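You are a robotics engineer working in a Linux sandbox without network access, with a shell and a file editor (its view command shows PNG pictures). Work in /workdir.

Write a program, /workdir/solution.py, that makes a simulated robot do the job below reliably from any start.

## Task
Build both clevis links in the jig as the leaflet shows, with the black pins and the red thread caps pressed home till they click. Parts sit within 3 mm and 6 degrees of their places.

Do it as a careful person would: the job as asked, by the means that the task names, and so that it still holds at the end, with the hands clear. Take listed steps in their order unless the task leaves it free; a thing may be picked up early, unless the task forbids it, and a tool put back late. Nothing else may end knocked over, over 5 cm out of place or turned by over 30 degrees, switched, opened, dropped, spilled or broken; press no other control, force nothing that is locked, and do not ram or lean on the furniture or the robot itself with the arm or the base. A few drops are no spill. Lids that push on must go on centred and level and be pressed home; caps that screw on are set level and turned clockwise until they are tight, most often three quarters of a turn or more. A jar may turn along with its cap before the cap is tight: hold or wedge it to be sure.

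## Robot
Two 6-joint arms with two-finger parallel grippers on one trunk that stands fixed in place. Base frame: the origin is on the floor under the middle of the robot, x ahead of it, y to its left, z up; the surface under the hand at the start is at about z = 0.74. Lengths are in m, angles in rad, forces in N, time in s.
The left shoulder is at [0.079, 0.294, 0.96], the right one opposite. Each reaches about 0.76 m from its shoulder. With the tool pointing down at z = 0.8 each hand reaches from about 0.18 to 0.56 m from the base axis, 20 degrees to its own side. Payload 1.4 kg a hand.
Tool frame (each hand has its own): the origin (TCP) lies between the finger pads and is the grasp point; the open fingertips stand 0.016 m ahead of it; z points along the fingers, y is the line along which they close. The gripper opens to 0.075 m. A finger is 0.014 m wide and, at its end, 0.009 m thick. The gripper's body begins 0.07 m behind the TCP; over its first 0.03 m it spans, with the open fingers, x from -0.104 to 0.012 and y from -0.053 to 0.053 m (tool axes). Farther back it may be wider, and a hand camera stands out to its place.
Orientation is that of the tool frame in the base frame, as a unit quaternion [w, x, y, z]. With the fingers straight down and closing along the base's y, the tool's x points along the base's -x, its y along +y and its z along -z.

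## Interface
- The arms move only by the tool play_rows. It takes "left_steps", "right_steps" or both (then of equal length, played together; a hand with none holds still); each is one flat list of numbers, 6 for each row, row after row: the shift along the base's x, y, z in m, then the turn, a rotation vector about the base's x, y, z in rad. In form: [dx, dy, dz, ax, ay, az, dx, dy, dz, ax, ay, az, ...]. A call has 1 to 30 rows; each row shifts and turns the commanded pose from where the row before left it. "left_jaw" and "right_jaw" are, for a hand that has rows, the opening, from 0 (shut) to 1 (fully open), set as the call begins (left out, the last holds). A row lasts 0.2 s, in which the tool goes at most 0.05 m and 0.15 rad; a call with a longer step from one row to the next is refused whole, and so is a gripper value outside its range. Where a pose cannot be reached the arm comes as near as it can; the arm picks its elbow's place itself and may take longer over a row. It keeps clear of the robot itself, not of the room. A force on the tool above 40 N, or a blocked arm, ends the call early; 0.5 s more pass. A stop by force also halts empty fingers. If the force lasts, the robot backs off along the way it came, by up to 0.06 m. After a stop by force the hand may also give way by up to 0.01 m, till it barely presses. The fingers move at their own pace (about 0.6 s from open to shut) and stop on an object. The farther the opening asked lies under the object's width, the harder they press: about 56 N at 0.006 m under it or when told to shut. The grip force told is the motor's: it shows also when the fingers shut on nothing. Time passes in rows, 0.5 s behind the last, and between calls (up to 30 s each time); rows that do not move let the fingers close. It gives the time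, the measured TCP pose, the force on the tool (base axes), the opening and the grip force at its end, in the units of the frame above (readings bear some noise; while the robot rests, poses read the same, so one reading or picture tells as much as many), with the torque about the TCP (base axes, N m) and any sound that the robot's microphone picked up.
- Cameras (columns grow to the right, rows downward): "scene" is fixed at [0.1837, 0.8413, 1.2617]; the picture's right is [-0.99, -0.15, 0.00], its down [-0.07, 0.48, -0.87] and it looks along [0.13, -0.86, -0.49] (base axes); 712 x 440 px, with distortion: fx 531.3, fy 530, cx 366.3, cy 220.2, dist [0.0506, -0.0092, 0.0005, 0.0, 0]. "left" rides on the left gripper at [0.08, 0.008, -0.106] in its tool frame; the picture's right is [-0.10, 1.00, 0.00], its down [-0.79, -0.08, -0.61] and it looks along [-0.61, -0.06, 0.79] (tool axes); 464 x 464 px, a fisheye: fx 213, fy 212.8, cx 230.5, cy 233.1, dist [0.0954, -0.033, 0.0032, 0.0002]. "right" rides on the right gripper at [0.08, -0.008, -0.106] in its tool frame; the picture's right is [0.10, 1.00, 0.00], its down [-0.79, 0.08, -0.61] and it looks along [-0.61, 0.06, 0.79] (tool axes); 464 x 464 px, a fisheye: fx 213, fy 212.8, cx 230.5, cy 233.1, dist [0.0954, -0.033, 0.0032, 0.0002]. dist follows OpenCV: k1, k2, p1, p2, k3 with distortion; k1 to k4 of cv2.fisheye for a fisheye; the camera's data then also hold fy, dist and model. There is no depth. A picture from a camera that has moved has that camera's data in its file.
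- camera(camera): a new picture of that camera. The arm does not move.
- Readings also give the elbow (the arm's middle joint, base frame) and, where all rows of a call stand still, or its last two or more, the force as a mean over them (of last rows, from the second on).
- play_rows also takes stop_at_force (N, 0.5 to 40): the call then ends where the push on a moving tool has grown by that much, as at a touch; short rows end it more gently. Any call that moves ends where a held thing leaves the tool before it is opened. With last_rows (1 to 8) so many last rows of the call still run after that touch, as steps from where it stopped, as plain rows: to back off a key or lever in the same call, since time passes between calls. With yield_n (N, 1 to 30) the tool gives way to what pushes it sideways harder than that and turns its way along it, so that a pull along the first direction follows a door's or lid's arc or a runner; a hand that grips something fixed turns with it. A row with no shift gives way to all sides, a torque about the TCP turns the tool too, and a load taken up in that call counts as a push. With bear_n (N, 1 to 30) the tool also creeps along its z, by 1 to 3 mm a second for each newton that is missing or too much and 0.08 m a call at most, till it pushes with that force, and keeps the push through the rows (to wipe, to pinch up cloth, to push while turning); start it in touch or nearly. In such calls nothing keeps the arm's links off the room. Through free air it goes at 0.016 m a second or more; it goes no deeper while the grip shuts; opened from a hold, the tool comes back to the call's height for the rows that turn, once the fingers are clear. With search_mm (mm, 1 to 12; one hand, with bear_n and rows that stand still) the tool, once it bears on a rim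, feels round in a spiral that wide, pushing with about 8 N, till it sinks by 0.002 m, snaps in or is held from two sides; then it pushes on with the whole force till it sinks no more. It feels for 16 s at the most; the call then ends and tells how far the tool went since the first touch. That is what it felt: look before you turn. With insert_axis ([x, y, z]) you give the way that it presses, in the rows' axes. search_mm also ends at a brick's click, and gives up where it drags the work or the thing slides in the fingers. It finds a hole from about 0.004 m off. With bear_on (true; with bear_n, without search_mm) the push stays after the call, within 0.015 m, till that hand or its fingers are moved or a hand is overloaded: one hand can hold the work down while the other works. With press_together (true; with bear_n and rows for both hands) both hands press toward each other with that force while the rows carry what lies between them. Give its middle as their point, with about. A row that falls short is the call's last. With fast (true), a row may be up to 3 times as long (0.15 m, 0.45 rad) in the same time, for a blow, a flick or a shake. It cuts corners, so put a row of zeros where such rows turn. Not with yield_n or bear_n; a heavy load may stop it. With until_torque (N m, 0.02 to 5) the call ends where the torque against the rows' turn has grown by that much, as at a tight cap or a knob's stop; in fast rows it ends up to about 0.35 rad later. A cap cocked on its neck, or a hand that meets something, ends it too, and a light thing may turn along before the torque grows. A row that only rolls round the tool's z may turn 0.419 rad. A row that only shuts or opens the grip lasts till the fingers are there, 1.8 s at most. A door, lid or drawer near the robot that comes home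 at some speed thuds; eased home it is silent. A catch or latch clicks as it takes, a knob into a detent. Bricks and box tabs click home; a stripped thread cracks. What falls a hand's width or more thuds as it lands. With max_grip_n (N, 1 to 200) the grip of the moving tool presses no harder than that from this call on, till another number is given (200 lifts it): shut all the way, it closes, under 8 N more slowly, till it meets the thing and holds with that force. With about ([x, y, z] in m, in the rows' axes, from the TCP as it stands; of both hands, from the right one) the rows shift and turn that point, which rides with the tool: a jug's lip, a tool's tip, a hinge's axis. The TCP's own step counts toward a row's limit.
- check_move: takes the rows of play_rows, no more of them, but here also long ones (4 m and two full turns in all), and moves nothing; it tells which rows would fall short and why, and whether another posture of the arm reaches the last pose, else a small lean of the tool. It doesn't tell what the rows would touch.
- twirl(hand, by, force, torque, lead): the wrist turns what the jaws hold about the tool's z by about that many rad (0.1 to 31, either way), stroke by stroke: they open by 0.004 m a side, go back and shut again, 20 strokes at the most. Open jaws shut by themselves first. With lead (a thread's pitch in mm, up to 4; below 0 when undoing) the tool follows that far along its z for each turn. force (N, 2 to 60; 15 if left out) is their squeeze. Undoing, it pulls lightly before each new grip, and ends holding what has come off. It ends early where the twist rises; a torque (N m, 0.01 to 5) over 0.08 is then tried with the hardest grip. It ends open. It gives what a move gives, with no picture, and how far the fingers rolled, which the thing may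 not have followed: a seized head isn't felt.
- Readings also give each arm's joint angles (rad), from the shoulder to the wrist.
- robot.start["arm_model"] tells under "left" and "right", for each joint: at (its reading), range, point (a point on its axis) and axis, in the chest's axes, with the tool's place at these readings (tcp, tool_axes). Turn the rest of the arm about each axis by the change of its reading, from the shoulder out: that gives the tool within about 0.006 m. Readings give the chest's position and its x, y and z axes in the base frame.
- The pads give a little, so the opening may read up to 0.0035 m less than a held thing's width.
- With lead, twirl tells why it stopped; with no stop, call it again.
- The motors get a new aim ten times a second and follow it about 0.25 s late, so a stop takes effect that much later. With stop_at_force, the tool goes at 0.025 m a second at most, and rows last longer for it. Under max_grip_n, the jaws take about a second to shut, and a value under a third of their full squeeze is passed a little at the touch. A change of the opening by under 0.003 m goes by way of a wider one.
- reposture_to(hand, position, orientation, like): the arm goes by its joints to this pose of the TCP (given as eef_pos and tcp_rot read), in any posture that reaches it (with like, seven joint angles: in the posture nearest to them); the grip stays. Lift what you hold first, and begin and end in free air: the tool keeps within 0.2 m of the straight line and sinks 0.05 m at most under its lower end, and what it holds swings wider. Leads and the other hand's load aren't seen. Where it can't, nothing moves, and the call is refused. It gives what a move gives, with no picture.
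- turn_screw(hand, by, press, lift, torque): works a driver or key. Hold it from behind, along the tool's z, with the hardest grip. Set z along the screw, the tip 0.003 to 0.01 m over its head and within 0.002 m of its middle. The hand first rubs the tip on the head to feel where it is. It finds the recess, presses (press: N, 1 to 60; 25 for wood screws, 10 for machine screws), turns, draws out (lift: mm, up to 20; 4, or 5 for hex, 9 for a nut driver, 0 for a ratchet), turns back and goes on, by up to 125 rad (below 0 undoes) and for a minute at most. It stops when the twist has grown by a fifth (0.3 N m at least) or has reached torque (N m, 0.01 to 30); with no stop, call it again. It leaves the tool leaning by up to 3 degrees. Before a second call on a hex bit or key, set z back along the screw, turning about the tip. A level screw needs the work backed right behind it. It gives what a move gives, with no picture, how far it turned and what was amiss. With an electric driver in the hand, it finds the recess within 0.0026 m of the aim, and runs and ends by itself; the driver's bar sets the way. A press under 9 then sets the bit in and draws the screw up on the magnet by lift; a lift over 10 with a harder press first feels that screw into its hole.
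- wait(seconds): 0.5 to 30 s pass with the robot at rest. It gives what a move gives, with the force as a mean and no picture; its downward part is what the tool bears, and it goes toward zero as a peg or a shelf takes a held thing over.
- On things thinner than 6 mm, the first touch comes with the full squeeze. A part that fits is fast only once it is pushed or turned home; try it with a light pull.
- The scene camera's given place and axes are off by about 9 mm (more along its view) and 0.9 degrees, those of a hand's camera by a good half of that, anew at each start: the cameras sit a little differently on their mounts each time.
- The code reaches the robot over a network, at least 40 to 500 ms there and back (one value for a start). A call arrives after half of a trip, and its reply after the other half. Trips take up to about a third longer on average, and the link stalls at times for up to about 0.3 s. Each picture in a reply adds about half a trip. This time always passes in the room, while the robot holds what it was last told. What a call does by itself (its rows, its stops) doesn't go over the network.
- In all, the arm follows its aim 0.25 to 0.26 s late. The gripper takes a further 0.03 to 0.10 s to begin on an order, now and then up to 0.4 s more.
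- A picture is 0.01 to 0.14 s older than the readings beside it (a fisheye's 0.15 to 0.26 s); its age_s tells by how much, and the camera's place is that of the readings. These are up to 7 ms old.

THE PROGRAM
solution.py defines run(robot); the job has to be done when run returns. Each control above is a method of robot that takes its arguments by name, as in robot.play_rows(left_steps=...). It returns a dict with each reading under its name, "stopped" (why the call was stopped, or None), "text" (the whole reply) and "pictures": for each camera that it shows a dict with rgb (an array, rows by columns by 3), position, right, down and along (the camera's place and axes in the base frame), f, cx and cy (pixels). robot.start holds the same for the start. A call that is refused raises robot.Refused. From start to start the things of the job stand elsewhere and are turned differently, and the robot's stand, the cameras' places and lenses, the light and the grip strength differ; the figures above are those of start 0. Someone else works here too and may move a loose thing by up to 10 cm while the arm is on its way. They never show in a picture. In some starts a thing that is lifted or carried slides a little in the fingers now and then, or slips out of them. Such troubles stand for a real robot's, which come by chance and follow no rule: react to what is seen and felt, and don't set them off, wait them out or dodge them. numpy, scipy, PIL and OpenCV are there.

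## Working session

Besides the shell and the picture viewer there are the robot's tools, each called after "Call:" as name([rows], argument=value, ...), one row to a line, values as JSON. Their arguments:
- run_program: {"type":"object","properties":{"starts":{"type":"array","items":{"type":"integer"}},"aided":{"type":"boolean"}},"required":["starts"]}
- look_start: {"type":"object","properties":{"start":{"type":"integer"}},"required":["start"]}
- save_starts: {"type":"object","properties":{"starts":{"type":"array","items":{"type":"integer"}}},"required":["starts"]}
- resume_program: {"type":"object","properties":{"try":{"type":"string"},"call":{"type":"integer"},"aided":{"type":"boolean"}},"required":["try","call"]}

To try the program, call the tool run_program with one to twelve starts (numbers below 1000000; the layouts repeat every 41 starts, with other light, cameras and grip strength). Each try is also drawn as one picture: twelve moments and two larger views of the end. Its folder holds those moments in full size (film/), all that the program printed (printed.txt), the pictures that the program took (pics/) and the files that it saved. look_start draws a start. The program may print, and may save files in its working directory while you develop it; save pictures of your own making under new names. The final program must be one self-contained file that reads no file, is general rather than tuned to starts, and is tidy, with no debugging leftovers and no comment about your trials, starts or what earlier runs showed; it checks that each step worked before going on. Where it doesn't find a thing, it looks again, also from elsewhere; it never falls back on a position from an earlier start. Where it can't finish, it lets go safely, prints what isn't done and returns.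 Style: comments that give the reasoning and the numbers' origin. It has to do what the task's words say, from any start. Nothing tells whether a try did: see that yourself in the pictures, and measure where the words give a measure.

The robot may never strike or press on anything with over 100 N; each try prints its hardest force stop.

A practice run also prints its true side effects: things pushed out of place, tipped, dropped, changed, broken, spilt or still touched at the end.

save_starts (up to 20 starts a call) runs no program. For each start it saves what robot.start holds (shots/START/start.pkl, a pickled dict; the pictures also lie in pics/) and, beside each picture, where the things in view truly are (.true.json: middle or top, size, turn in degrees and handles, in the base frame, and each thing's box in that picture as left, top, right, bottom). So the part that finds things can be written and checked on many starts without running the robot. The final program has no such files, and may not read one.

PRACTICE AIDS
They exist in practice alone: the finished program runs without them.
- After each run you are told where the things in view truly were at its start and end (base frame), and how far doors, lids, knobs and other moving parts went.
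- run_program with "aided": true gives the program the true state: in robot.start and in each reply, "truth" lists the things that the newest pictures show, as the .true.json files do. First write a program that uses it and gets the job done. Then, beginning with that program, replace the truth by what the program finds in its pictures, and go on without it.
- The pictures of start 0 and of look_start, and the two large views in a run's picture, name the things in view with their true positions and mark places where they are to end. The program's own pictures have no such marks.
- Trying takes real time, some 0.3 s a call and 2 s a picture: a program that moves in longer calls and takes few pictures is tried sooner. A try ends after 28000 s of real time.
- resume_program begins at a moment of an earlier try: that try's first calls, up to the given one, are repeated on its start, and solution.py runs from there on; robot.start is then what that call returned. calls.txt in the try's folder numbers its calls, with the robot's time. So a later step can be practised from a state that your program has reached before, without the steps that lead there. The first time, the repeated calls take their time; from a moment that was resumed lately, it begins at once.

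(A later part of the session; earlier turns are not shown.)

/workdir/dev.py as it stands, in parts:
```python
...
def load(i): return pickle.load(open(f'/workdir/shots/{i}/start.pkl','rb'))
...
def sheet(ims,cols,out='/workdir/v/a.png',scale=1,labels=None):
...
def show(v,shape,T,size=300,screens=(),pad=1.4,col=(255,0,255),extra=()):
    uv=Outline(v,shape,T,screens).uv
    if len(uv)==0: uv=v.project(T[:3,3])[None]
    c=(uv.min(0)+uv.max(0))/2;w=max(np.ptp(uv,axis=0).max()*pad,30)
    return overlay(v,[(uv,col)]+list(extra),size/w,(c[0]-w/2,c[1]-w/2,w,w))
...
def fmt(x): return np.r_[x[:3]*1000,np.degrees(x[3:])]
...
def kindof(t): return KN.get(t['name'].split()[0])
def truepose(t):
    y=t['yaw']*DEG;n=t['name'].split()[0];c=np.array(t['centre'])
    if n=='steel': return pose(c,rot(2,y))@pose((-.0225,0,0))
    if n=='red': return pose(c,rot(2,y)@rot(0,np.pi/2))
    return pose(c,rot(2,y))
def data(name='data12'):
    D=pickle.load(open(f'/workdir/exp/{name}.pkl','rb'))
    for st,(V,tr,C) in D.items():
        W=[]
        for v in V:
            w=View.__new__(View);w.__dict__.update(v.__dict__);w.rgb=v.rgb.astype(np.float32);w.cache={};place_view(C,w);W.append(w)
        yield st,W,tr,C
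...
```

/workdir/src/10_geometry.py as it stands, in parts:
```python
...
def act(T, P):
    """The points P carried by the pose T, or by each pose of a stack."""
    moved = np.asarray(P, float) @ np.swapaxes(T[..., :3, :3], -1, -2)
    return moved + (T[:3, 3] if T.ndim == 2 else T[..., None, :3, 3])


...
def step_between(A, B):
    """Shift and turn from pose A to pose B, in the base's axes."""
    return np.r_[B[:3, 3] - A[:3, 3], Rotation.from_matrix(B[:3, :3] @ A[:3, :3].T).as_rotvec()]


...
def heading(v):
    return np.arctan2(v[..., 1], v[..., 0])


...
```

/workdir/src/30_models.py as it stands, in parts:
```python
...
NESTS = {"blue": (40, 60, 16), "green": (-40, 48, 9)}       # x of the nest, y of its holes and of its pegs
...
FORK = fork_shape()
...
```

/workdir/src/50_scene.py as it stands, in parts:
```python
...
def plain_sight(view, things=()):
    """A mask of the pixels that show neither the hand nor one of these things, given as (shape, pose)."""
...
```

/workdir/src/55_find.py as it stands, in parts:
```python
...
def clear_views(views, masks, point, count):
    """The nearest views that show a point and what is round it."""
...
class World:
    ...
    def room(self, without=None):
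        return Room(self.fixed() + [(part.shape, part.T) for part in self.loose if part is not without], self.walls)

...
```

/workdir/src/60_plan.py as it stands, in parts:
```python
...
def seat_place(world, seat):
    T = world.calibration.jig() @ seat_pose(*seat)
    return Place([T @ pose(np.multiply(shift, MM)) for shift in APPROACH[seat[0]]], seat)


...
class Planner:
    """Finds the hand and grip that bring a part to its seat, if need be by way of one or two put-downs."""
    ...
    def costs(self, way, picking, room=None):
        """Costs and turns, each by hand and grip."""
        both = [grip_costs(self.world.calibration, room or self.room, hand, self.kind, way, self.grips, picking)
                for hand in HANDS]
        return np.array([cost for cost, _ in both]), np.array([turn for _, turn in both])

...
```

```bash
cd /workdir && cat src/55_find.py
```

```text
# ---------------------------------------------------------------- finding the loose parts

def resting(height, tilt=0, axis=1):
    return pose((0, 0, height * MM), rot(axis, tilt * DEG))


# The ways a part can rest on the table, the usual one first.
RESTS = {"blue": [resting(4.5)], "green": [resting(4.5)], "fork": [resting(11.9), resting(12.3, 90, 0)],
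         "bush": [resting(5.5), resting(5.5, 180), resting(8.5, 73)],
         "pin": [resting(21.5), resting(7.6, 82), resting(21.5, 180)],
         "cap": [resting(8.2, 90), resting(11), resting(11, 180)]}
# What stands out by its colour, seen from above: its height, and stretches of x with their half-widths (mm).
PATCHES = {"blue": (5, [(-62, 62, 9)]), "green": (5, [(-50, 50, 9)]), "fork": (14, [(-20, 0, 12), (10, 33, 6)]),
           "bush": (8, [(0, 0, 9.5)]), "pin": (35, [(0, 0, 9)]), "cap": (12, [(0, 0, 9.5)]),
           "rack": (12, [(0, 52, 22)])}
PATCH_MIDDLE = {"pin": (0, 0, 14.5 * MM), "fork": (20 * MM, 0, 0)}      # elsewhere it is the origin
CELL = 0.002
TABLE_AREA = ((0.168, 0.80), (-0.50, 0.50))
TABLE_AXES = np.arange(0.17, 0.95, 0.005), np.arange(-0.7, 0.7, 0.005)


def colours(view):
    """For each kind of thing, how much each pixel looks like it (-1 to 1). Ratios of colours ignore shadows."""
    red, green, blue = np.moveaxis(np.log(np.maximum(cv2.GaussianBlur(view.rgb, (0, 0), 0.7), 0) + 15), -1, 0)
    warm, leafy, light = red - blue, green - (red + blue) / 2, (red + green + blue) / 3 - np.log(195)
    scores = {"blue": [(-warm - 0.5) / 0.15], "green": [(leafy - 0.2) / 0.1], "cap": [(red - green - 0.5) / 0.15],
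              "bush": [(warm - 0.25) / 0.12, (0.55 - red + green) / 0.1], "rack": [(warm - 0.2) / 0.1],
              "pin": [(-light - 0.7) / 0.2, (0.4 - np.abs(warm + 0.1)) / 0.1, (0.2 - leafy) / 0.1],
              "fork": [(-warm - 0.1) / 0.09, (warm + 0.5) / 0.1, (light + 1.0) / 0.2],
              "table": [np.clip((warm + 0.08) / 0.2, -0.6, 0.6)]}
    return {kind: np.clip(np.min(score, 0), -1, 1).astype(np.float32) for kind, score in scores.items()}


def patch_kernel(kind, yaw):
    """Averages the colour score over a part's patch, less its mean in a band round it."""
    reach = 60 if kind == "rack" else 46 if kind in ("blue", "green", "fork") else 13
    axis = np.arange(-reach, reach + 1) * CELL / MM
    x, y, _ = np.moveaxis(grid(axis, axis, 0) @ rot(2, yaw), -1, 0)
    y = np.maximum(np.abs(y) - 63, 0) if kind == "rack" else y
    beyond = np.min([np.hypot(x - np.clip(x, a, b), y) - half for a, b, half in PATCHES[kind][1]], 0)
    inner, outer = beyond < 0, (beyond > 6) & (beyond < 13)
    return (inner / inner.sum() - outer / outer.sum()) / 2


def patches(kind, views, masks, window, height=None):
    """Scores and poses (at the patch's height) of the spots that have a kind's colour and size, best first."""
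    points = grid(*(np.arange(a, b, CELL) for a, b in window), TABLE + (height or PATCHES[kind][0]) * MM)
    seen = top_view(views, [view.colours[kind] for view in views], masks, points)
    yaws = {"fork": np.arange(0, 360, 12), "blue": np.arange(0, 180, 6), "green": np.arange(0, 180, 6),
            "rack": np.arange(0, 180, 5)}.get(kind, np.zeros(1)) * DEG
    scores = np.array([cv2.filter2D(seen, -1, patch_kernel(kind, yaw), borderType=cv2.BORDER_CONSTANT) for yaw in yaws])
    best = scores.max(0)
    peaks = np.argwhere((best > 0.3) & (best == cv2.dilate(best, np.ones((11, 11), np.uint8))))
    found = [(best[i, j], pose(points[i, j], rot(2, yaws[scores[:, i, j].argmax()]))) for i, j in peaks]
    return sorted(found, key=lambda entry: -entry[0])[:12]


def is_upright(kind, T):
    """Whether a round part stands on one of its ends, so that its turn does not show."""
    return kind in ("bush", "pin", "cap") and abs(T[2, 2]) > 0.9


def on_table(kind, T, shift, turn, lift=1.5):
    """The covariance of a part that rests on something level; a lying pin may lean on a ledge."""
    leans = kind == "pin" and not is_upright(kind, T)
    tilt = 6 if leans else 0.7
    return spread((shift, shift, lift + leans), (tilt, tilt, 0 if is_upright(kind, T) else turn), T[:3, :3].T,
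                  PATCH_MIDDLE.get(kind, (0, 0, 0)))


def clear_views(views, masks, point, count):
    """The nearest views that show a point and what is round it."""
    rings = point + lathe([(0.012, 0), (0.028, 0)], n=8)
    ranked = []
    for view, mask in zip(views, masks):
        shown = sample(mask, view.project(rings)[None])[0]
        if shown[:8].mean() > 0.6:
            ranked.append((np.linalg.norm(view.T[:3, 3] - point) / shown.mean() ** 2, view))
    return [view for _, view in sorted(ranked, key=lambda entry: entry[0])[:count]]


def fit_all(views, shape, T, cov, screens=(), trials=600):
    """One pose from several pictures; each picture's own place is good to about a millimetre."""
    fits = []
    for view in views:
        fits.append(fit(view, shape, T, cov, [view.gripper, *screens], trials))
        if fits[-1].match < 0.45:
            break
        T, cov, trials = fits[-1].T, fits[-1].cov + spread(1.2, 0.3), 400
    return Fit(T, cov, np.mean([f.match for f in fits]), fits[0].length, np.mean([f.support for f in fits]))


def convincing(kind, found, colour):
    """colour, match and support each run from 0 to 1; the limits lie between the sums of parts and of clutter."""
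    return colour + found.match + found.support > {"pin": 1.9, "fork": 1.6, "cap": 1.9}.get(kind, 1.7)


def identify(kind, views, spot, floors, screens):
    """Try the ways in which a part could rest so that its patch lies at the spot; return the best fit."""
    best, merit = Fit(spot, None), 0
    mark = PATCH_MIDDLE.get(kind, (0, 0, 0))
    shift, trials = (6, 4000) if kind == "fork" else (4, 500)
    for rest in RESTS[kind]:
        even = is_upright(kind, rest) or kind in NESTS
        for floor, yaw in product(floors, [0] if even else [0, 180] if kind == "fork" else range(0, 360, 30)):
            T = pose((0, 0, floor), spot[:3, :3] @ rot(2, yaw * DEG)) @ rest
            # The patch was placed at a guessed height; it truly lies somewhere along that line of sight.
            T[:2, 3] += views[0].on_level(views[0].project(spot[:3, 3]), act(T, mark)[2])[:2] - act(T, mark)[:2]
            found = fit_all(views, SHAPES[kind], T, on_table(kind, T, shift, 10, 2.5), screens, trials)
            # An unusual way of lying has to fit clearly better.
            worth = found.match + found.support - (0 if rest is RESTS[kind][0] else 0.15)
            if worth > merit:
                best, merit = found, worth
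        if merit > (1.1 if kind == "fork" else 1.5):
            break
    return best


def find_walls(table):
    """A map of heights for the leaflet at the back and a wall at the side, from the map of how much the
    table's colour shows; both are bluer than it."""
    cell, (xs, ys) = 0.005, TABLE_AXES
    points = grid(xs, ys, TABLE)
    x, y, _ = np.moveaxis(grid(*(MAP_CORNER[i] + np.arange(MAP_SIZE[i]) * MM for i in (0, 1)), 0), -1, 0)
    heights = np.zeros(MAP_SIZE, np.float32)
    for side in (1, -1):
        across = table[(xs > 0.3) & (xs < 0.6)].mean(0)[::side]
        drop = np.convolve(across, np.repeat([-1 / 6, 1 / 6], 6), "same") * (ys > 0.42) * (ys < 0.66)
        if drop.max() > 0.25:
            heights[side * y > ys[drop.argmax()] - 0.01] = 2
    # The leaflet is 0.42 m wide and leans back by some 25 degrees; 22 are allowed for.
    best, local = (0, 0, None), grid(np.arange(-36, 37) * cell, np.arange(-50, 51) * cell, 0)
    for yaw in np.arange(-40, 41, 2) * DEG:
        depth, along, _ = np.moveaxis(local @ rot(2, yaw), -1, 0)
        board = (np.abs(along) < 0.21) & (depth > 0) & (depth < 0.06)
        round_it = (np.abs(along) < 0.24) & (np.abs(depth) < 0.06) & ~board
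        score = cv2.filter2D(table, -1, round_it / round_it.sum() - board / board.sum()) * (xs > 0.45)[:, None]
        i = np.unravel_index(score.argmax(), score.shape)
        best = max(best, (score[i], yaw, points[i]), key=lambda entry: entry[0])
    score, yaw, foot = best
    if score > 0.1:
        depth, along, _ = np.moveaxis((np.dstack([x, y, 0 * x]) - foot) @ rot(2, yaw), -1, 0)
        board = (np.abs(along) < 0.225) & (depth > -0.01)
        heights[board] = np.maximum(heights[board], TABLE + np.minimum(2.5 * (depth[board] + 0.01), 0.25))
    return heights


class Part:
    def __init__(self, kind, T):
        self.kind, self.T, self.shape = kind, T, SHAPES[kind]
        self.seen_in = None                 # the picture that last showed it
        self.failures = 0

    def core(self):
        """Points along the part's middle, about a centimetre apart."""
        ends = {"blue": (-60, 60), "green": (-48, 48), "fork": (0, 50), "pin": (-16, 14.5)}.get(self.kind, (0, 0))
        axis = UP if self.kind == "pin" else (1, 0, 0)
        return act(self.T, np.outer(np.linspace(*ends, round((ends[1] - ends[0]) / 10) + 1) * MM, axis))

    def covers(self, points, margin):
        return np.linalg.norm(self.core()[:, None, :2] - np.reshape(points, (-1, 3))[:, :2], axis=-1).min() < margin




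class World:
    """What is known of the things on the table. Poses of seated parts are kept in the jig's frame."""

    def __init__(self, calibration, views):
        self.calibration, self.loose, self.seated, self.rack = calibration, [], {}, None
        for view in views:
            view.colours = colours(view)
        masks = [plain_sight(view, self.fixed()) for view in views]
        for _, spot in patches("rack", views, masks, TABLE_AREA)[:2]:
            near = clear_views(views, masks, spot[:3, 3], 3)
            turns = [raised(spot, TABLE - spot[2, 3]) @ turn for turn in (np.eye(4), pose((0.052, 0, 0), rot(2, np.pi)))]
            found = max((fit_all(near, RACK, T, spread((6, 6, 2), (0.3, 0.3, 3))) for T in turns), key=lambda f: f.support)
            if found.match > 0.7:
                self.rack = found.T
                break
        masks = [plain_sight(view, self.fixed()) for view in views]
        table = top_view(views, [view.colours["table"] for view in views], masks, grid(*TABLE_AXES, TABLE))
        # A median over 55 mm wipes the loose parts out of this map.
        self.table = cv2.medianBlur(np.uint8(128 + 127 * table), 11) / 127 - 1
        self.walls = find_walls(self.table)

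    def fixed(self):
        jig = self.calibration.jig()
        return ([(JIG, jig)] + [(part.shape, jig @ part.T) for part in self.seated.values()]
                + [(RACK, self.rack)] * (self.rack is not None))

    def room(self, without=None):
        return Room(self.fixed() + [(part.shape, part.T) for part in self.loose if part is not without], self.walls)

    def notice(self, views, window=TABLE_AREA, held=()):
        """Bring the list of loose parts up to date with what these pictures show of a window of the table."""
        jig = self.calibration.jig()
        hiding = list(held) + [(part.shape, jig @ part.T) for part in self.seated.values()]
        screens = [(shape, T, 0) for shape, T in self.fixed()[1:] + list(held)]
        floors = Room(self.fixed(), self.walls).tight
        for view in views:
            view.colours = colours(view)
        plain, off_jig, off_rack = ([plain_sight(view, hiding + more) for view in views]
                                    for more in ([], self.fixed()[:1], [(RACK, self.rack)] * (self.rack is not None)))
        for part in list(self.loose):
            self.track(part, views, plain, window, screens)
        for kind in SHAPES:
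            masks = off_rack if kind == "bush" else off_jig if kind in ("fork", "pin") else plain
            spots = patches(kind, views, masks, window)
            if kind == "pin":
                spots += patches(kind, views, masks, window, height=10)
            for score, spot in spots:
                fresh = [part for part in self.loose if part.seen_in in views]
                near = clear_views(views, masks, spot[:3, 3], 2)
                wanted = (1 if kind in NESTS else 4) - sum(part.kind == kind for part in fresh + list(self.seated.values()))
                if not wanted or not near or self.walls[tuple(cells(spot[:3, 3]))] > 0 or self.explained(spot, near[0], fresh):
                    continue
                under = np.unique(floors[tuple(cells(spot[:3, 3] + lathe([(0, 0), (0.012, 0)], n=8)).T)].round(3))
                found = identify(kind, near, spot, under[:2], screens)
                if convincing(kind, found, score):
                    self.add(Part(kind, found.T), near[0])

    @staticmethod
    def explained(spot, view, parts):
        """Whether a patch belongs to one of these parts."""
        return any(part.shape.hides((inv(part.T) @ view.T)[:3, 3], act(inv(part.T), spot[None, :3, 3]), 3 * MM)[0]
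                   for part in parts)

    def track(self, part, views, masks, window, screens):
        middle = act(part.T, PATCH_MIDDLE.get(part.kind, (0, 0, 0)))
        near = clear_views(views, masks, middle, 2)
        if not near or not all(a < value < b for value, (a, b) in zip(middle, window)):
            return
        others = [(other.shape, other.T, 0) for other in self.loose if other is not part and other.covers(middle, 0.08)]
        found = fit_all(near, part.shape, part.T, on_table(part.kind, part.T, 4, 5), screens + others)
        points = np.array([middle]) + lathe([(0.006, 0)], n=8) if part.kind in ("pin", "bush", "cap") else part.core()
        colour = np.mean(sample(near[0].colours[part.kind], near[0].project(points)[None]))
        if convincing(part.kind, found, 0.5 + 0.35 * colour):
            part.T, part.seen_in = found.T, near[0]
        elif colour < -0.8 and not any(shape.hides((inv(T) @ near[0].T)[:3, 3], act(inv(T), middle[None]))[0]
                                       for shape, T, _ in screens + others):
            self.loose.remove(part)

    def add(self, part, view):
        """A part that shows where another was thought to lie takes its place."""
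        same = [other for other in self.loose if other.covers(part.core(), 0.012) and other.kind == part.kind]
        if not any(other.seen_in is view for other in same):
            part.seen_in, part.failures = view, max([other.failures for other in same], default=0)
            self.loose = [other for other in self.loose if other not in same] + [part]
```

```bash
cd /workdir && cat src/60_plan.py; cat exp/t22.py exp/t19.py exp/rec.py exp/e8.py dev.py exp/fake.py
```

```text
# ---------------------------------------------------------------- choosing grips

def skin(shape):
    """Points all over a shape, about 2 mm apart or closer."""
    points = []
    for corners in shape.corners:
        for a, b, c in corners[ConvexHull(corners).simplices]:
            a, b, c = sorted((a, b, c), key=lambda p: np.linalg.norm(p - (a + b + c) / 3))
            n = int(np.linalg.norm(c - a) / 0.002) + 2
            for u in np.linspace(0, 1, n):
                points.extend(np.linspace(a + u * (c - a), b + u * (c - b), int(np.linalg.norm(b - a) * (1 - u) / 0.002) + 2))
    points = np.array(points)
    return points[np.unique(np.rint(points / 0.001), axis=0, return_index=True)[1]]


class Grips:
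    """Tool poses G in a part's frame, with the part's width between the pads and how little they are liked."""

    def __init__(self, entries):
        self.G, self.width, self.cost = (np.array(column) for column in zip(*entries))


def grip(point, yaw, roll, tilt, pad, width, cost):
    """The part's point lies at pad = (x, z) in the tool frame; sizes in mm, angles in degrees."""
    R = rot(2, yaw * DEG) @ rot(0, roll * DEG) @ tool_axes(0, tilt * DEG)
    return pose((point - R @ (pad[0], 0, pad[1])) * MM, R), width * MM, cost


def near_tip(tilt, depth):
    """A spot on the pad that lies about `depth` above its lowest corner when it is tilted so."""
    angle = tilt * DEG
    corner = np.array([6 if tilt > 0 else -5, 16]) if abs(tilt) > 30 else np.array([0.5 + tilt / 30 * 5.5, 16])
    lowest = max(x * np.sin(angle) + 16 * np.cos(angle) for x in (6, -5))
    up = -np.array([np.sin(angle), np.cos(angle)])
    return corner + up * (depth - lowest - corner @ up)


def list_grips(kind):
    tilts = (-25, -15, 0, 10, 20, 30, 38, 45, 50)
    if kind in NESTS:
        eye = NESTS[kind][1]
        for tilt, roll in product(tilts, (0, -7, 7, -13, 13)):
            # Leaning sideways, the pads hold a flat bar by its edges only.
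            for x in (0, -eye / 2, eye / 2):
                yield grip((x, 0, 0), 0, roll, tilt, near_tip(tilt, 2.8 - abs(roll) / 6), 17.4, 0.3 * (x != 0) + abs(roll) / 8)
            for yaw, end, shift in product((-35, -25, 25, 35), (1, -1), (0, 3)):
                yield grip((end * eye, 0, 0), yaw, roll, tilt, near_tip(tilt, 2.8 - abs(roll) / 5) + (shift, 0), 25,
                           1 + abs(roll) / 8 + shift / 10)
    elif kind == "fork":
        for tilt, yaw in product(tilts, (0, 180)):
            yield grip((21, 0, 2), yaw, 0, tilt, near_tip(tilt, 7), 24.6, 0)
            yield grip((21, 0, 0), yaw, 90, tilt, near_tip(tilt, 5), 23.8, 0)
            for roll, x in product(range(-80, 91, 10), (45, 49, 54)):
                yield grip((x, 0, 0), yaw, roll, tilt, near_tip(tilt, 4.5), 11.4, 0.8 + (x - 45) / 40)
    else:
        for tilt in (0, 10, 20, 30, 38, 44, 50, 55, 60, 68, 78, 90, 105, 120, 135, 150, 165, 180):
            for tilt in {tilt, -tilt if 0 < tilt < 180 else tilt}:
                upright = np.clip(tilt, -45, 45)
                if kind == "bush":
                    yield grip((0, 0, 4.3), 0, 0, tilt, near_tip(upright, 4.2) if abs(tilt) < 60 else (0, 12), 19.6, 0)
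                    yield grip((0, 0, -2.5), 0, 0, tilt, near_tip(np.clip(wrap((tilt + 180) * DEG) / DEG, -45, 45), 3), 14.4, 1)
                elif kind == "pin":
                    yield grip((0, 0, 15.5), 0, 0, tilt, near_tip(upright, 5), 18, 0)
                    yield grip((0, 0, 14.5), 0, 0, tilt, (0, 11.5), 18, 0.2)
                else:
                    for z, pad in product((0, 4, 7), ((-1, 11.5), (0, 13))):
                        yield grip((0, 0, z), 0, 0, tilt, pad, 16.3, z / 40 + (pad[1] - 11.5) / 5)
        if kind == "cap":
            for roll, tilt in product((90, -90), (0, 20, 40)):
                yield grip((0, 0, 0), 0, roll, tilt, near_tip(tilt, 4.5), 22, 0.5)


def usable_grips(kind):
    """Those grips in which the pads meet the part only where they are meant to."""
    points, kept = skin(SHAPES[kind]), []
    for G, width, cost in list_grips(kind):
        x, y, z = act(inv(G), points).T / MM
        between = (z < 16.5) & (x < 6.8) & (x > -5.8 - (16 - z) * 1.07)
        leaning = abs(G[2, 1]) * 9 if kind in NESTS else 0
        if between.any() and np.abs(y[between]).max() < width / MM / 2 + 0.4 + leaning / 2:
            kept.append((G, width, cost))
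    return Grips(kept)


GRIPS = {kind: usable_grips(kind) for kind in SHAPES}
# The turns that leave a part looking the same.
TURNS = {kind: pose(R=rot(0 if kind == "fork" else 2, np.arange(0, 360, 10 if kind in ("bush", "pin", "cap") else 180) * DEG))
         for kind in SHAPES}
HOVER = pose((0, 0, -0.035))        # from here the camera sees a part whole, ahead of the fingertips
SPARE = 0.008                       # the jaws open this much wider than the part


def pose_costs(calibration, room, hand, T, opening):
    """What speaks against each of these tool poses: infinite where it cannot be had."""
    q, slack = calibration.joints(hand, T)
    slack = np.minimum(slack, 2.75 - q[:, 2])       # folded more, the hand meets its own arm
    cost = np.where(slack > 0.03, 3 * np.maximum(0.3 - slack, 0), np.inf)
    ok = np.isfinite(cost)
    T, q, opening = T[ok], q[ok], opening[ok]
    tips, body = fingers(T, opening), act(T, BODY)
    # The robot's own check goes by its readings; the real hand has to clear the platform too.
    to_robot = np.minimum(gap_to_robot(hand, forward(hand, q), opening), gap_to_robot(hand, T, opening) + 4 * MM) / MM
    tight, near, wide = (room.gap(*pair) / MM for pair in ((room.tight, tips), (room.near, tips), (room.wide, body)))
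    to_walls = np.minimum(room.gap(room.walls, body), room.gap(room.walls, tips)) / MM
    cost[ok] += np.where((to_robot > 1) & (tight > 0.3) & (wide > 2), 0, np.inf) + (
        np.clip(1 - to_robot / 10, 0, 1) + np.clip(-near / 4, 0, 0.8) + 0.5 * np.clip(1 - wide / 12, 0, 1)
        + np.clip(-to_walls / 3, 0, 30))
    return cost


def grip_costs(calibration, room, hand, kind, way, grips, picking):
    """For each grip: the least cost of holding a part along these poses, to be picked up or let go at the
    last one, and the turn of the part that gives it."""
    held = TURNS[kind] @ grips.G[:, None]
    T = way[-1] @ held
    lean, roll = np.arccos(np.clip(-T[..., 2, 2], -1, 1)) / DEG, np.arcsin(np.abs(T[..., 2, 1]).clip(0, 1)) / DEG
    base = np.where(lean < 63, 0.02 * np.maximum(lean - 8, 0) + 0.02 * roll, np.inf)
    worst, shut = np.zeros(base.shape), grips.width[:, None] + 0 * base
    poses = [(T, shut + SPARE), (T, shut), (raised(T, 0.02), shut + SPARE * (not picking))]
    for P, opening in poses + ([(T @ HOVER, shut + SPARE)] if picking else [(W @ held, shut) for W in way[:-1]]):
        ok = np.isfinite(base + worst)
        if ok.any():
            worst[ok] = np.maximum(worst[ok], pose_costs(calibration, room, hand, P[ok], opening[ok]))
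    return (base + worst).min(1), (base + worst).argmin(1)


def levelled(kind, T):
    """A round part's frame, spun so that its y is level: the listed grips then include level ones."""
    if kind not in ("bush", "pin", "cap"):
        return T
    y = unit(np.cross(UP, T[:3, 2])) if not is_upright(kind, T) else unit(np.cross(T[:3, 2], (1, 0, 0)))
    return pose(T[:3, 3], np.c_[np.cross(y, T[:3, 2]), y, T[:3, 2]])


# Heights over the plate (mm) of the seated parts' origins, and where a cap's middle lies on its fork.
BAR_HEIGHT, FORK_HEIGHT = SADDLE + 4.5, 11.9
BUSH_HEIGHT, PIN_HEIGHT, CAP_ALONG = SADDLE + 9 - 3.1, 2 * FORK_HEIGHT - 8.2, 48.5
# From the first look down to where it is let go: shifts (mm) of a part from its seat, in its own frame.
APPROACH = {"blue": [(0, 0, 16), (0, 0, 1)], "green": [(0, 0, 16), (0, 0, 1)], "bush": [(0, 0, 16), (0, 0, 4)],
            "fork": [(29, 0, 9), (29, 0, 0), (0, 0, 0)], "pin": [(0, 0, 37), (0, 0, 1)], "cap": [(0, 0, 28), (0, 0, 0)]}


def seat_pose(kind, nest, end):
    """Where a part belongs, in the jig's frame; end is +1 or -1 for the two ends of a nest."""
    x, hole, _ = NESTS[nest]
    outward = rot(2, (end or 1) * np.pi / 2)
    if kind == "cap":
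        return pose(np.multiply((x, end * (hole + CAP_ALONG), FORK_HEIGHT), MM), outward @ rot(1, np.pi / 2))
    height = {"bush": BUSH_HEIGHT, "fork": FORK_HEIGHT, "pin": PIN_HEIGHT}.get(kind, BAR_HEIGHT)
    return pose(np.multiply((x, end * hole, height), MM), outward)


class Place:
    """Somewhere to bring a part: its poses on the way in. seat is (kind, nest, end), or None for a put-down."""

    def __init__(self, way, seat=None, cost=0.0):
        self.way, self.seat, self.cost = way, seat, cost


def seat_place(world, seat):
    T = world.calibration.jig() @ seat_pose(*seat)
    return Place([T @ pose(np.multiply(shift, MM)) for shift in APPROACH[seat[0]]], seat)


def stopovers(world, room, kind):
    """Free spots where a part could be put down, in each way it can rest, to be gripped afresh."""
    on_table = cv2.resize(np.uint8(world.table > 0.15), None, fx=5, fy=5, interpolation=cv2.INTER_NEAREST)
    corner = np.rint((np.array([axis[0] for axis in TABLE_AXES]) - MAP_CORNER) / MM)
    on_table = cv2.warpAffine(on_table, np.array([[1, 0, corner[1]], [0, 1, corner[0]]]), MAP_SIZE[::-1])
    free = on_table & (room.tight < TABLE + MM) & (room.walls == 0)
    elbow_room = cv2.distanceTransform(np.uint8(free), cv2.DIST_L2, 3) * MM
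    spots, places = grid(np.arange(0.24, 0.6, 0.01), np.arange(-0.36, 0.37, 0.01), TABLE).reshape(-1, 3), []
    for rest, dislike in PUT_DOWN[kind]:
        for yaw in [0] if is_upright(kind, rest) else np.arange(0, 180 if kind in NESTS else 360, 30) * DEG:
            core = Part(kind, pose(R=rot(2, yaw)) @ rest).core()
            space = elbow_room[tuple(np.moveaxis(cells(spots[:, None] + core), -1, 0))].min(1)
            for wish in ((0.42, 0), (0.38, 0.22), (0.38, -0.22), (0.5, 0.05)):
                merit = np.minimum(space, 0.045) * 5 - np.linalg.norm(spots[:, :2] - wish, axis=1) - 9 * (space < 0.028)
                T = pose(spots[merit.argmax()], rot(2, yaw)) @ rest
                if merit.max() > -1 and not any(np.abs(T - place.way[-1]).max() < 0.03 for place in places):
                    places.append(Place([raised(T, 0.015), T], cost=dislike))
    if kind == "cap" and world.rack is not None:
        for cradle, turn in product(CRADLES, (0, np.pi)):
            T = world.rack @ cradle @ pose(R=rot(0, turn))
            if room.tight[tuple(cells(T[:3, 3]))] < T[2, 3]:
                places.append(Place([raised(T, 0.015), levelled(kind, T)], cost=2.5))
    return places


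# How a part may be put down, and the cost of that: round things may roll off, a standing pin may topple.
PUT_DOWN = {"blue": [(resting(4.5), 2)], "green": [(resting(4.5), 2)], "fork": [(resting(11.9), 2)],
            "bush": [(resting(5.5), 2), (resting(9.6, 85), 5)], "pin": [(resting(21.5), 4), (resting(7.6, 82), 4)],
            "cap": [(resting(11), 4), (resting(11, 180), 4), (resting(8.2, 90), 5)]}


class Planner:
    """Finds the hand and grip that bring a part to its seat, if need be by way of one or two put-downs."""

    def __init__(self, world, kind, avoid=()):
        self.world, self.kind, self.grips, self.room = world, kind, GRIPS[kind], world.room()
        self.avoid = avoid

    def costs(self, way, picking, room=None):
        """Costs and turns, each by hand and grip."""
        both = [grip_costs(self.world.calibration, room or self.room, hand, self.kind, way, self.grips, picking)
                for hand in HANDS]
        return np.array([cost for cost, _ in both]), np.array([turn for _, turn in both])

    def onward(self, places, goal_costs, room):
        """For each stopover, the cost of getting from there to the goal."""
        take = np.array([self.costs(place.way[-1:], True, room)[0] for place in places]) + self.grips.cost
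        put = np.array([self.costs(place.way, False, room)[0] for place in places])
        direct = (take + goal_costs).min((1, 2)) + [place.cost for place in places]
        twice = (take + (put + direct[:, None, None]).min(0)).min((1, 2)) + [place.cost for place in places]
        return np.minimum(direct, twice), put

    def choose(self, parts, seats, active):
        """The next move: (part, hand, grip pose in the room, width, place), or None if there is none."""
        for part in parts:
            part.T = levelled(self.kind, part.T)
        goals = [seat_place(self.world, seat) for seat in seats]
        rooms = [self.world.room(part) for part in parts]
        takes = [self.costs([part.T], True, room) for part, room in zip(parts, rooms)]
        extra = self.grips.cost + np.array([[0.3 * (hand != active)] for hand in HANDS])
        takes = [(cost + extra + self.dislike(part, turn), turn) for part, (cost, turn) in zip(parts, takes)]
        puts = [self.costs(goal.way, False)[0] for goal in goals]
        table = np.array([[(take + put).min() for put in puts] for take, _ in takes])
        worth = np.minimum(table, 9) + [[min(take.min(), 30) / 10 + 2 * part.failures] for part, (take, _) in zip(parts, takes)]
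        for i, k in sorted(zip(*linear_sum_assignment(worth)), key=lambda pair: worth[pair]):
            (take, turn), total, place = takes[i], takes[i][0] + puts[k], goals[k]
            if total.min() > 4 and np.isfinite(take.min()):
                places = stopovers(self.world, rooms[i], self.kind)
                for stop, rest, put in zip(places, *self.onward(places, puts[k], rooms[i])):
                    if (take + put + rest).min() < total.min():
                        total, place = take + put + rest, stop
            h, j = np.unravel_index(total.argmin(), total.shape)
            if np.isfinite(total[h, j]):
                return Move(parts[i], HANDS[h], TURNS[self.kind][turn[h, j]] @ self.grips.G[j], self.grips.width[j],
                            place, goals[k], total[h, j])

    def dislike(self, part, turn):
        """Grips like those that have failed on a part count against themselves."""
        cost = np.zeros(turn.shape)
        for hand, T in self.avoid:
            tools = part.T @ TURNS[self.kind][turn[HANDS.index(hand)]] @ self.grips.G
            cost[HANDS.index(hand)] += 1.5 * (np.abs(tools - T)[:, :3] * (1, 1, 1, 10)).max((1, 2)).__lt__(0.2)
        return cost


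class Move:
    """G is the tool's pose in the part's frame; place is where it goes now, goal its seat."""

    def __init__(self, part, hand, G, width, place, goal, cost):
        self.part, self.hand, self.G, self.width, self.place, self.goal, self.cost = part, hand, G, width, place, goal, cost
import time;t0=time.time()
exec(open('/workdir/dev.py').read());print('load',time.time()-t0,{k:len(g.G) for k,g in GRIPS.items()})
def ypr(T):
    R=T[:3,:3];y=R[:,1];yaw=np.arctan2(-y[0],y[1]);M=rot(2,-yaw)@R;roll=np.arctan2(M[2,1],M[1,1]);M=rot(0,-roll)@M
    return '%d/%d/%d'%tuple(np.round(np.degrees([yaw,roll,np.arctan2(M[0,2],-M[2,2])])))
def dry(W,verbose=3):
    active='left';out=[];tot=0
    for kind in ('blue','green','bush','fork','pin','cap'):
        seats=[(kind,kind,0)] if kind in NESTS else [(kind,n,e) for n in NESTS for e in(1,-1)]
        for it in range(12):
            parts=[p for p in W.loose if p.kind==kind]
            if not seats or not parts: break
            m=Planner(W,kind).choose(parts,seats,active)
            if m is None: out.append(f'{kind} FAIL {[p.T[:3,3].round(2).tolist() for p in parts]} {seats}');break
            active=m.hand;g=Grips([(m.G,m.width,0)]);c,t=grip_costs(W.calibration,W.room(m.part),m.hand,kind,m.place.way,g,False);T=m.place.way[-1]@TURNS[kind][t[0]]@m.G;tot+=1
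            if m.cost>verbose: out.append(f'{kind}{m.goal.seat[1][0]}{m.goal.seat[2]:+d} {m.hand[0]} {m.cost:.1f} w{m.width*1e3:.0f} {m.part.T[0,3]:.2f},{m.part.T[1,3]:.2f} {ypr(m.part.T@m.G)}>{ypr(T)}'+('' if m.place.seat else ' via %.2f,%.2f,%.3f'%tuple(m.place.way[-1][:3,3])))
            if m.place.seat: W.loose.remove(m.part);m.part.T=seat_pose(*m.place.seat);W.seated[m.place.seat]=m.part;seats.remove(m.place.seat)
            else: m.part.T=m.place.way[-1]
    return tot,out
if __name__=='__main__':
  WW=pickle.load(open('/workdir/exp/worlds.pkl','rb'))
  for st in map(int,sys.argv[1:]):
    W=WW[st];t0=time.time();n,out=dry(W);print(st,'jig',W.calibration.x[48:50],n,'moves %.0fs'%(time.time()-t0));print(*['    '+o for o in out],sep='\n')
exec(open('/workdir/dev.py').read())
ims=[];out={}
for st,V,tr,C in data():
    t0=time.time();W=World(C,V);t1=time.time();W.notice(V);line=f'{st} {t1-t0:.1f} {time.time()-t1:.1f}'
    for kind in SHAPES:
        line+=f' {kind}:'
        for p in W.loose:
            if p.kind!=kind: continue
            d=min(np.linalg.norm((act(p.T,(.0225,0,0)) if kind=='fork' else p.T[:3,3])[:2]-t['centre'][:2]) for t in tr if kindof(t)==kind)
            line+=('*' if d<.025 else '?')+(f'({np.degrees(np.arccos(p.T[2,2])):.0f})' if p.T[2,2]<.9 and kind!='cap' else '')
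            if kind=='cap' and p.T[:3,2]@W.rack[:3,0]>-.9: line+='R'
            if kind=='fork' and p.T[1,0]<0: line+='R'
    print(line);ims.append(mosaic(V,W))
    for p in W.loose: p.seen_in=None
    out[st]=W
sheet(ims,4);pickle.dump(out,open('/workdir/exp/worlds.pkl','wb'))
import pickle,time,traceback
np.set_printoptions(precision=2,suppress=True,linewidth=170)
def fmt(x): return np.r_[x[:3]*1000,np.degrees(x[3:])]
class Rec:
    def __init__(s,r): s.r=r;s.start=r.start;s.pics=[];s.tag='';s.last=r.start;s.calls=0;s.Refused=r.Refused;s.texts=[]
    def play_rows(s,**k):
        s.calls+=1;s.last=s.r.play_rows(**k);s.texts.append((s.calls,s.tag,{a:b for a,b in k.items() if 'steps' not in a},s.last['text']));return s.last
    def check_move(s,**k): s.calls+=1;return s.r.check_move(**k)
    def camera(s,camera):
        s.calls+=1;r=s.r.camera(camera=camera);s.pics.append(dict(call=s.calls,pic=dict(r['pictures'][camera]),hand=camera,tag=s.tag,truth=r.get('truth'),read={k:v for k,v in s.last.items() if k not in('pictures','truth','text')}));return r
def run(robot):
    robot=Rec(robot);C=Calibration();A={h:Arm(robot,h,C) for h in HANDS};t0=time.time()
    walls=np.full(MAP_SIZE,TABLE,np.float32);walls[:,:200]=2;walls[470:]=2
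    room=Room([(Shape().piece(box((100,700),(-600,600),(740,800))),np.eye(4))],walls)
    truth=list(robot.start['truth'])
    try:
        order=sorted(HANDS,key=lambda h:abs(A[h].read[1,3]))
        A['right'].travel(own_side('right',*PARKING),room) if order[0]=='left' else None
        A['left'].travel(own_side('left',*PARKING),room)
        A['right'].travel(own_side('right',*PARKING),room) if order[0]=='right' else None
        for h in HANDS:
            a=A[h]
            for s in SURVEY:
                robot.tag='survey';a.travel(own_side(h,*s[:5]),room,s[5]);a.look()
                truth+=[t for t in robot.pics[-1]['truth'] if t['centre'] not in [o['centre'] for o in truth]]
            a.travel(own_side(h,*PARKING),room)
    except Exception as e: print(traceback.format_exc()[-400:])
    pickle.dump(dict(pics=robot.pics,truth=truth,texts=robot.texts),open('log.pkl','wb'));print('wall',time.time()-t0)
import json,pickle,glob,sys,os,time
for _f in sorted(glob.glob('/workdir/src/[1-8]*.py')): exec(compile(open(_f).read(),_f,'exec'))
np.set_printoptions(precision=2,suppress=True,linewidth=170)
def load(i): return pickle.load(open(f'/workdir/shots/{i}/start.pkl','rb'))
def truth(i):
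    out=[]
    for c in ('scene','left','right'):
        for t in json.load(open(f'/workdir/shots/{i}/pics/000_{c}.true.json'))['things']:
            if not any(t['name']==o['name'] and t['centre']==o['centre'] for o in out): out.append(t)
    return out
def sheet(ims,cols,out='/workdir/v/a.png',scale=1,labels=None):
    ims=[np.clip(i,0,255).astype(np.uint8) for i in ims]
    ims=[np.dstack([i]*3) if i.ndim==2 else i for i in ims]
    ims=[cv2.resize(i,None,fx=scale,fy=scale,interpolation=cv2.INTER_CUBIC if scale>1 else cv2.INTER_AREA) if scale!=1 else i.copy() for i in ims]
    H=max(i.shape[0] for i in ims);W=max(i.shape[1] for i in ims)
    ims=[cv2.copyMakeBorder(i,0,H-i.shape[0],0,W-i.shape[1],cv2.BORDER_CONSTANT) for i in ims]
    if labels is not None:
        for i,l in zip(ims,labels): cv2.putText(i,str(l),(3,14),0,.45,(0,0,0),3);cv2.putText(i,str(l),(3,14),0,.45,(255,255,0),1)
    while len(ims)%cols: ims.append(np.zeros_like(ims[0]))
    cv2.imwrite(out,np.vstack([np.hstack(ims[i:i+cols]) for i in range(0,len(ims),cols)])[:,:,::-1])
def rundir(n): return glob.glob(f'/workdir/runs/{n:03d}_*')[0]
def runlog(n): return pickle.load(open(rundir(n)+'/log.pkl','rb'))
def gam(im,g=.7): return (255*(np.clip(im,0,255)/255.)**g).astype(np.uint8)
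def overlay(v,items,scale=3,crop=None,g=.7):
    if crop is None: crop=(0,0,464,464)
    x,y,w,h=crop
    M=np.array([[scale,0,(.5-x)*scale-.5],[0,scale,(.5-y)*scale-.5]],float)
    im=cv2.warpAffine(gam(v.rgb,g),M,(int(w*scale),int(h*scale)),flags=cv2.INTER_CUBIC)
    for uv,col in items:
        for p in uv: cv2.circle(im,tuple(np.round((M@np.r_[p,1])*16).astype(int)),12,col,-1,cv2.LINE_AA,4)
    return im
def show(v,shape,T,size=300,screens=(),pad=1.4,col=(255,0,255),extra=()):
    uv=Outline(v,shape,T,screens).uv
    if len(uv)==0: uv=v.project(T[:3,3])[None]
    c=(uv.min(0)+uv.max(0))/2;w=max(np.ptp(uv,axis=0).max()*pad,30)
    return overlay(v,[(uv,col)]+list(extra),size/w,(c[0]-w/2,c[1]-w/2,w,w))
def q2R(q): return Rotation.from_quat([q[1],q[2],q[3],q[0]]).as_matrix()
def toolT(d,h): return pose(d[h+'_eef_pos'],q2R(d[h+'_tcp_rot']))
def fmt(x): return np.r_[x[:3]*1000,np.degrees(x[3:])]
def pics(n,start):
    L=pickle.load(open(glob.glob(f'/workdir/runs/{n:03d}_start{start}')[0]+'/log.pkl','rb'));V=[]
    for d in L['pics']:
        v=View(d['pic']);v.hand=h=d['hand'];v.tag=d['tag'];v.q=inverse(h,toolT(d['read'],h))[0];v.width=d['read'][h+'_gripper_width'];v.truth=d['truth'];V.append(v)
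    return V,L['truth']
KN=dict(steel='fork',bronze='bush',black='pin',red='cap',blue='blue',green='green')
def kindof(t): return KN.get(t['name'].split()[0])
def truepose(t):
    y=t['yaw']*DEG;n=t['name'].split()[0];c=np.array(t['centre'])
    if n=='steel': return pose(c,rot(2,y))@pose((-.0225,0,0))
    if n=='red': return pose(c,rot(2,y)@rot(0,np.pi/2))
    return pose(c,rot(2,y))
def data(name='data12'):
    D=pickle.load(open(f'/workdir/exp/{name}.pkl','rb'))
    for st,(V,tr,C) in D.items():
        W=[]
        for v in V:
            w=View.__new__(View);w.__dict__.update(v.__dict__);w.rgb=v.rgb.astype(np.float32);w.cache={};place_view(C,w);W.append(w)
        yield st,W,tr,C
def mosaic(V,W,step=3):
    P=grid(MAP_CORNER[0]+np.arange(0,760,step)*MM,MAP_CORNER[1]+np.arange(0,1280,step)*MM,TABLE);M0=[plain_sight(v) for v in V]
    im=np.dstack([top_view(V,[v.rgb[...,c].copy() for v in V],M0,P) for c in range(3)]);R=W.room()
    im[cv2.Canny((W.walls[::step,::step]>0).astype(np.uint8)*255,50,100)>0]=(255,0,0);im[cv2.Canny((R.near[::step,::step]>.741).astype(np.uint8)*255,50,100)>0]=(255,0,255);return im[::-1,::-1]
class Fake:
    "ideal kinematic robot for dry runs"
    class Refused(Exception): pass
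    def __init__(s,i):
        s.start=load(i);s.start['truth']=truth(i);s.T={h:toolT(s.start,h) for h in HANDS};s.w={h:.075 for h in HANDS};s.t=0;s.worst=9
    def play_rows(s,**k):
        for h in HANDS:
            if h+'_steps' in k:
                for r in np.reshape(k[h+'_steps'],(-1,6)):
                    assert np.linalg.norm(r[:3])<=.05 and np.linalg.norm(r[3:])<=.15
                    s.T[h]=stepped(s.T[h],r);s.t+=.2;s.worst=min(s.worst,inverse(h,s.T[h])[1])
                s.w[h]=k.get(h+'_jaw',s.w[h]/.075)*.075
        s.t+=.7;d=dict(text='',stopped=None)
        for h in HANDS: d.update({h+'_eef_pos':s.T[h][:3,3],h+'_tcp_rot':np.roll(Rotation.from_matrix(s.T[h][:3,:3]).as_quat(),1),h+'_gripper_width':s.w[h]})
        return d
    def camera(s,camera): return dict(pictures=s.start['pictures'],truth=[])
```

View /workdir/start0/pics/000_scene.png

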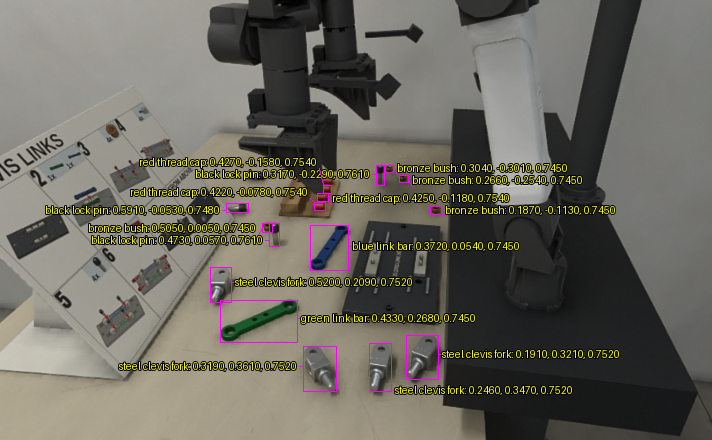

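```bash
cd /workdir && export OMP_NUM_THREADS=1 && cat > exp/t23.py <<'E'
exec(open('/workdir/exp/t22.py').read().split("if __name__")[0])
import warnings;warnings.simplefilter('ignore')
WW=pickle.load(open('/workdir/exp/worlds.pkl','rb'))
for st in (3,7,11,12,14,16):
    W=WW[st];print('start',st,'jig',W.calibration.x[48:]); 
    for kind in ('fork','green','blue'):
      P=Planner(W,kind)
      for p in W.loose:
        if p.kind==kind:
            c,t=P.costs([p.T],True,W.room(p));print('  ',kind,p.T[:3,3].round(4)*1000,'yaw %.0f'%np.degrees(heading(p.T[:3,0])),'up %.2f'%p.T[2,2],'take',c.min(1),np.isfinite(c).sum(1))
      for s in ([(kind,kind,0)] if kind in NESTS else [(kind,n,e) for n in NESTS for e in(1,-1)]):
        c,t=P.costs(seat_place(W,s).way,False);print('     ',s,c.min(1),np.isfinite(c).sum(1))
E
python3 exp/t23.py
```

```text
load 1.6142542362213135 {'blue': 527, 'green': 518, 'bush': 47, 'fork': 666, 'pin': 68, 'cap': 210}
start 3 jig [ 0.39  0.05  0.75 -0.01]
   fork [470.8 273.2 747.3] yaw 105 up 1.00 take [0.01  inf] [44  0]
   fork [411.  284.3 745.8] yaw 110 up 1.00 take [inf inf] [0 0]
   fork [323.3 297.7 750.1] yaw 69 up 1.00 take [0.02 1.  ] [111   2]
   fork [591.6 205.4 751.8] yaw 89 up 1.00 take [0.25  inf] [77  0]
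      ('fork', 'blue', 1) [0.  0.6] [150  37]
      ('fork', 'blue', -1) [0.24 0.  ] [ 73 126]
      ('fork', 'green', 1) [0.   0.24] [127  66]
      ('fork', 'green', -1) [0. 0.] [105 109]
   green [637.8  62.  743.8] yaw 89 up 1.00 take [0.73  inf] [23  0]
      ('green', 'green', 0) [0. 0.] [494 458]
   blue [539.7  50.1 740.6] yaw 121 up 1.00 take [0.48 1.32] [8 1]
      ('blue', 'blue', 0) [0. 0.] [475 401]
start 7 jig [ 0.36 -0.01  0.75 -0.01]
   fork [422.1 283.3 744. ] yaw 55 up 1.00 take [inf inf] [0 0]
   fork [320.4 251.2 750.1] yaw 78 up 1.00 take [0.   0.61] [112   7]
   fork [496.6  90.9 745.2] yaw 76 up 1.00 take [0.02 0.91] [31  4]
   fork [267.9 177.4 747.7] yaw 98 up 1.00 take [0.01 0.24] [48 29]
      ('fork', 'blue', 1) [0.   0.24] [149  71]
      ('fork', 'blue', -1) [0.24 0.  ] [ 68 145]
      ('fork', 'green', 1) [0. 0.] [104 100]
      ('fork', 'green', -1) [0.04 0.  ] [ 98 105]
   green [566.  210.9 742.3] yaw 86 up 1.00 take [0.44 1.93] [34  1]
      ('green', 'green', 0) [0. 0.] [484 471]
   blue [510.8 -61.9 742.8] yaw 92 up 1.00 take [0.38 0.24] [26 47]
      ('blue', 'blue', 0) [0. 0.] [464 440]
start 11 jig [0.23 0.05 0.75 0.01]
   fork [319.  270.4 750.7] yaw 106 up 1.00 take [0.   1.39] [115   4]
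   fork [475.3 211.8 745.7] yaw 62 up 1.00 take [ 0. inf] [36  0]
   fork [244.5 246.7 748.8] yaw 97 up 1.00 take [0.28 0.59] [41 14]
   fork [195.9 273.2 748.7] yaw 90 up 1.00 take [inf inf] [0 0]
      ('fork', 'blue', 1) [0.   0.04] [97 79]
      ('fork', 'blue', -1) [0. 0.] [110  73]
      ('fork', 'green', 1) [1.06 1.15] [26 22]
      ('fork', 'green', -1) [1.04 0.86] [32 27]
   green [480.7  99.6 742.4] yaw 83 up 1.00 take [0.05 0.58] [42 18]
      ('green', 'green', 0) [0.36 0.36] [79 51]
   blue [353.5 164.1 743.5] yaw 142 up 1.00 take [0.02 0.37] [61 40]
      ('blue', 'blue', 0) [0. 0.] [455 436]
start 12 jig [ 0.3  -0.05  0.75 -0.01]
   fork [421.6 168.8 741.7] yaw 81 up 1.00 take [inf inf] [0 0]
   fork [483.4 205.  746.4] yaw 95 up 1.00 take [ 0. inf] [44  0]
   fork [347.1 143.5 751.4] yaw 102 up 1.00 take [0.   0.24] [106  47]
   fork [269.  157.7 747.5] yaw 77 up 1.00 take [0.01 0.24] [84 36]
      ('fork', 'blue', 1) [0. 0.] [104 108]
      ('fork', 'blue', -1) [0.24 0.  ] [ 61 146]
      ('fork', 'green', 1) [0. 0.] [ 66 112]
      ('fork', 'green', -1) [0.04 0.  ] [77 68]
   green [438.9  72.3 739.7] yaw 132 up 1.00 take [inf inf] [0 0]
      ('green', 'green', 0) [0. 0.] [412 414]
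   blue [ 412.7 -117.3  743.6] yaw 61 up 1.00 take [0.15 0.01] [ 58 102]
      ('blue', 'blue', 0) [0. 0.] [458 494]
start 14 jig [0.24 0.05 0.75 0.  ]
   fork [275.2 359.  746.1] yaw 55 up 1.00 take [0.01  inf] [21  0]
   fork [291.5 237.  749.7] yaw 99 up 1.00 take [0.   0.59] [71 12]
   fork [362.4 290.2 745. ] yaw 100 up 1.00 take [inf inf] [0 0]
   fork [185.6 306.2 748.3] yaw 121 up 1.00 take [inf inf] [0 0]
      ('fork', 'blue', 1) [0.   0.04] [102  80]
      ('fork', 'blue', -1) [0. 0.] [120  52]
      ('fork', 'green', 1) [0.69 0.8 ] [28 22]
      ('fork', 'green', -1) [0.77 0.69] [32 25]
   green [459.7  56.4 741.8] yaw 80 up 1.00 take [0.08 0.13] [46 24]
      ('green', 'green', 0) [0.28 0.14] [101  74]
   blue [349.4  57.5 743.7] yaw 93 up 1.00 take [0.   0.02] [201 163]
      ('blue', 'blue', 0) [0. 0.] [470 463]
start 16 jig [ 0.35 -0.    0.75 -0.01]
   fork [474.8 108.1 746.6] yaw 94 up 1.00 take [0.01 0.71] [32  1]
   fork [313.8 253.  750.4] yaw 106 up 1.00 take [0.01 0.78] [107   7]
   fork [375.  170.  748.8] yaw 92 up 1.00 take [0.   0.44] [88 16]
   fork [455.9 212.  748.3] yaw 82 up 1.00 take [ 0. inf] [102   0]
      ('fork', 'blue', 1) [0.   0.24] [142  68]
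      ('fork', 'blue', -1) [0.24 0.  ] [ 67 155]
      ('fork', 'green', 1) [0. 0.] [91 99]
      ('fork', 'green', -1) [0. 0.] [ 99 118]
   green [557.4 320.7 740.7] yaw 120 up 1.00 take [inf inf] [0 0]
      ('green', 'green', 0) [0. 0.] [482 486]
   blue [531.6 -15.1 745.2] yaw 106 up 1.00 take [0.14 0.14] [166 176]
      ('blue', 'blue', 0) [0. 0.] [459 452]
```

```bash
cd /workdir && export OMP_NUM_THREADS=1 && cat > exp/t24.py <<'E'
exec(open('/workdir/dev.py').read())
WW=pickle.load(open('/workdir/exp/worlds.pkl','rb'));ims=[]
for st,V,tr,C in data():
    if st not in (7,12,14): continue
    W=WW[st];M=[plain_sight(v) for v in V]
    for p in W.loose:
        if p.kind=='fork':
            near=clear_views(V,M,act(p.T,(.02,0,0)),2)
            for v in near[:2]: ims.append(show(v,FORK,p.T,200,[v.gripper]))
            t=min((t for t in tr if kindof(t)=='fork'),key=lambda t:np.linalg.norm(truepose(t)[:3,3]-p.T[:3,3]))
            print(st,fmt(step_between(truepose(t),p.T)),t['size'])
sheet(ims,8)
E
python3 exp/t24.py
```

```text
7 [14.97 -9.3  -7.98 -0.16 -0.35 -0.19] [0.024, 0.025, 0.07]
7 [13.72 -4.68 -1.91 -0.75  0.38 -1.34] [0.024, 0.025, 0.07]
7 [15.02 -8.24 -6.81  0.25  0.76  0.39] [0.024, 0.025, 0.07]
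7 [13.37 -4.38 -4.31 -0.08 -0.41 -0.62] [0.024, 0.025, 0.07]
12 [  7.14  -5.93 -10.34   0.23  -0.07   0.14] [0.024, 0.025, 0.07]
12 [ 7.48 -9.57 -5.63 -0.44  0.1   0.39] [0.024, 0.025, 0.07]
12 [ 6.38 -4.5  -0.6  -0.17 -0.09  0.  ] [0.024, 0.025, 0.07]
12 [ 4.71 -4.34 -4.45 -0.16  0.46 -0.8 ] [0.024, 0.025, 0.07]
14 [-7.58  0.23 -5.85 -0.02 -0.33  0.8 ] [0.024, 0.025, 0.07]
14 [-7.6  -1.76 -2.32 -0.65 -0.07  0.62] [0.024, 0.025, 0.07]
14 [-7.53 -0.59 -7.02 -0.31  0.07  0.11] [0.024, 0.025, 0.07]
14 [-8.62 -1.32 -3.69 -0.03 -0.8   0.68] [0.024, 0.025, 0.07]
```

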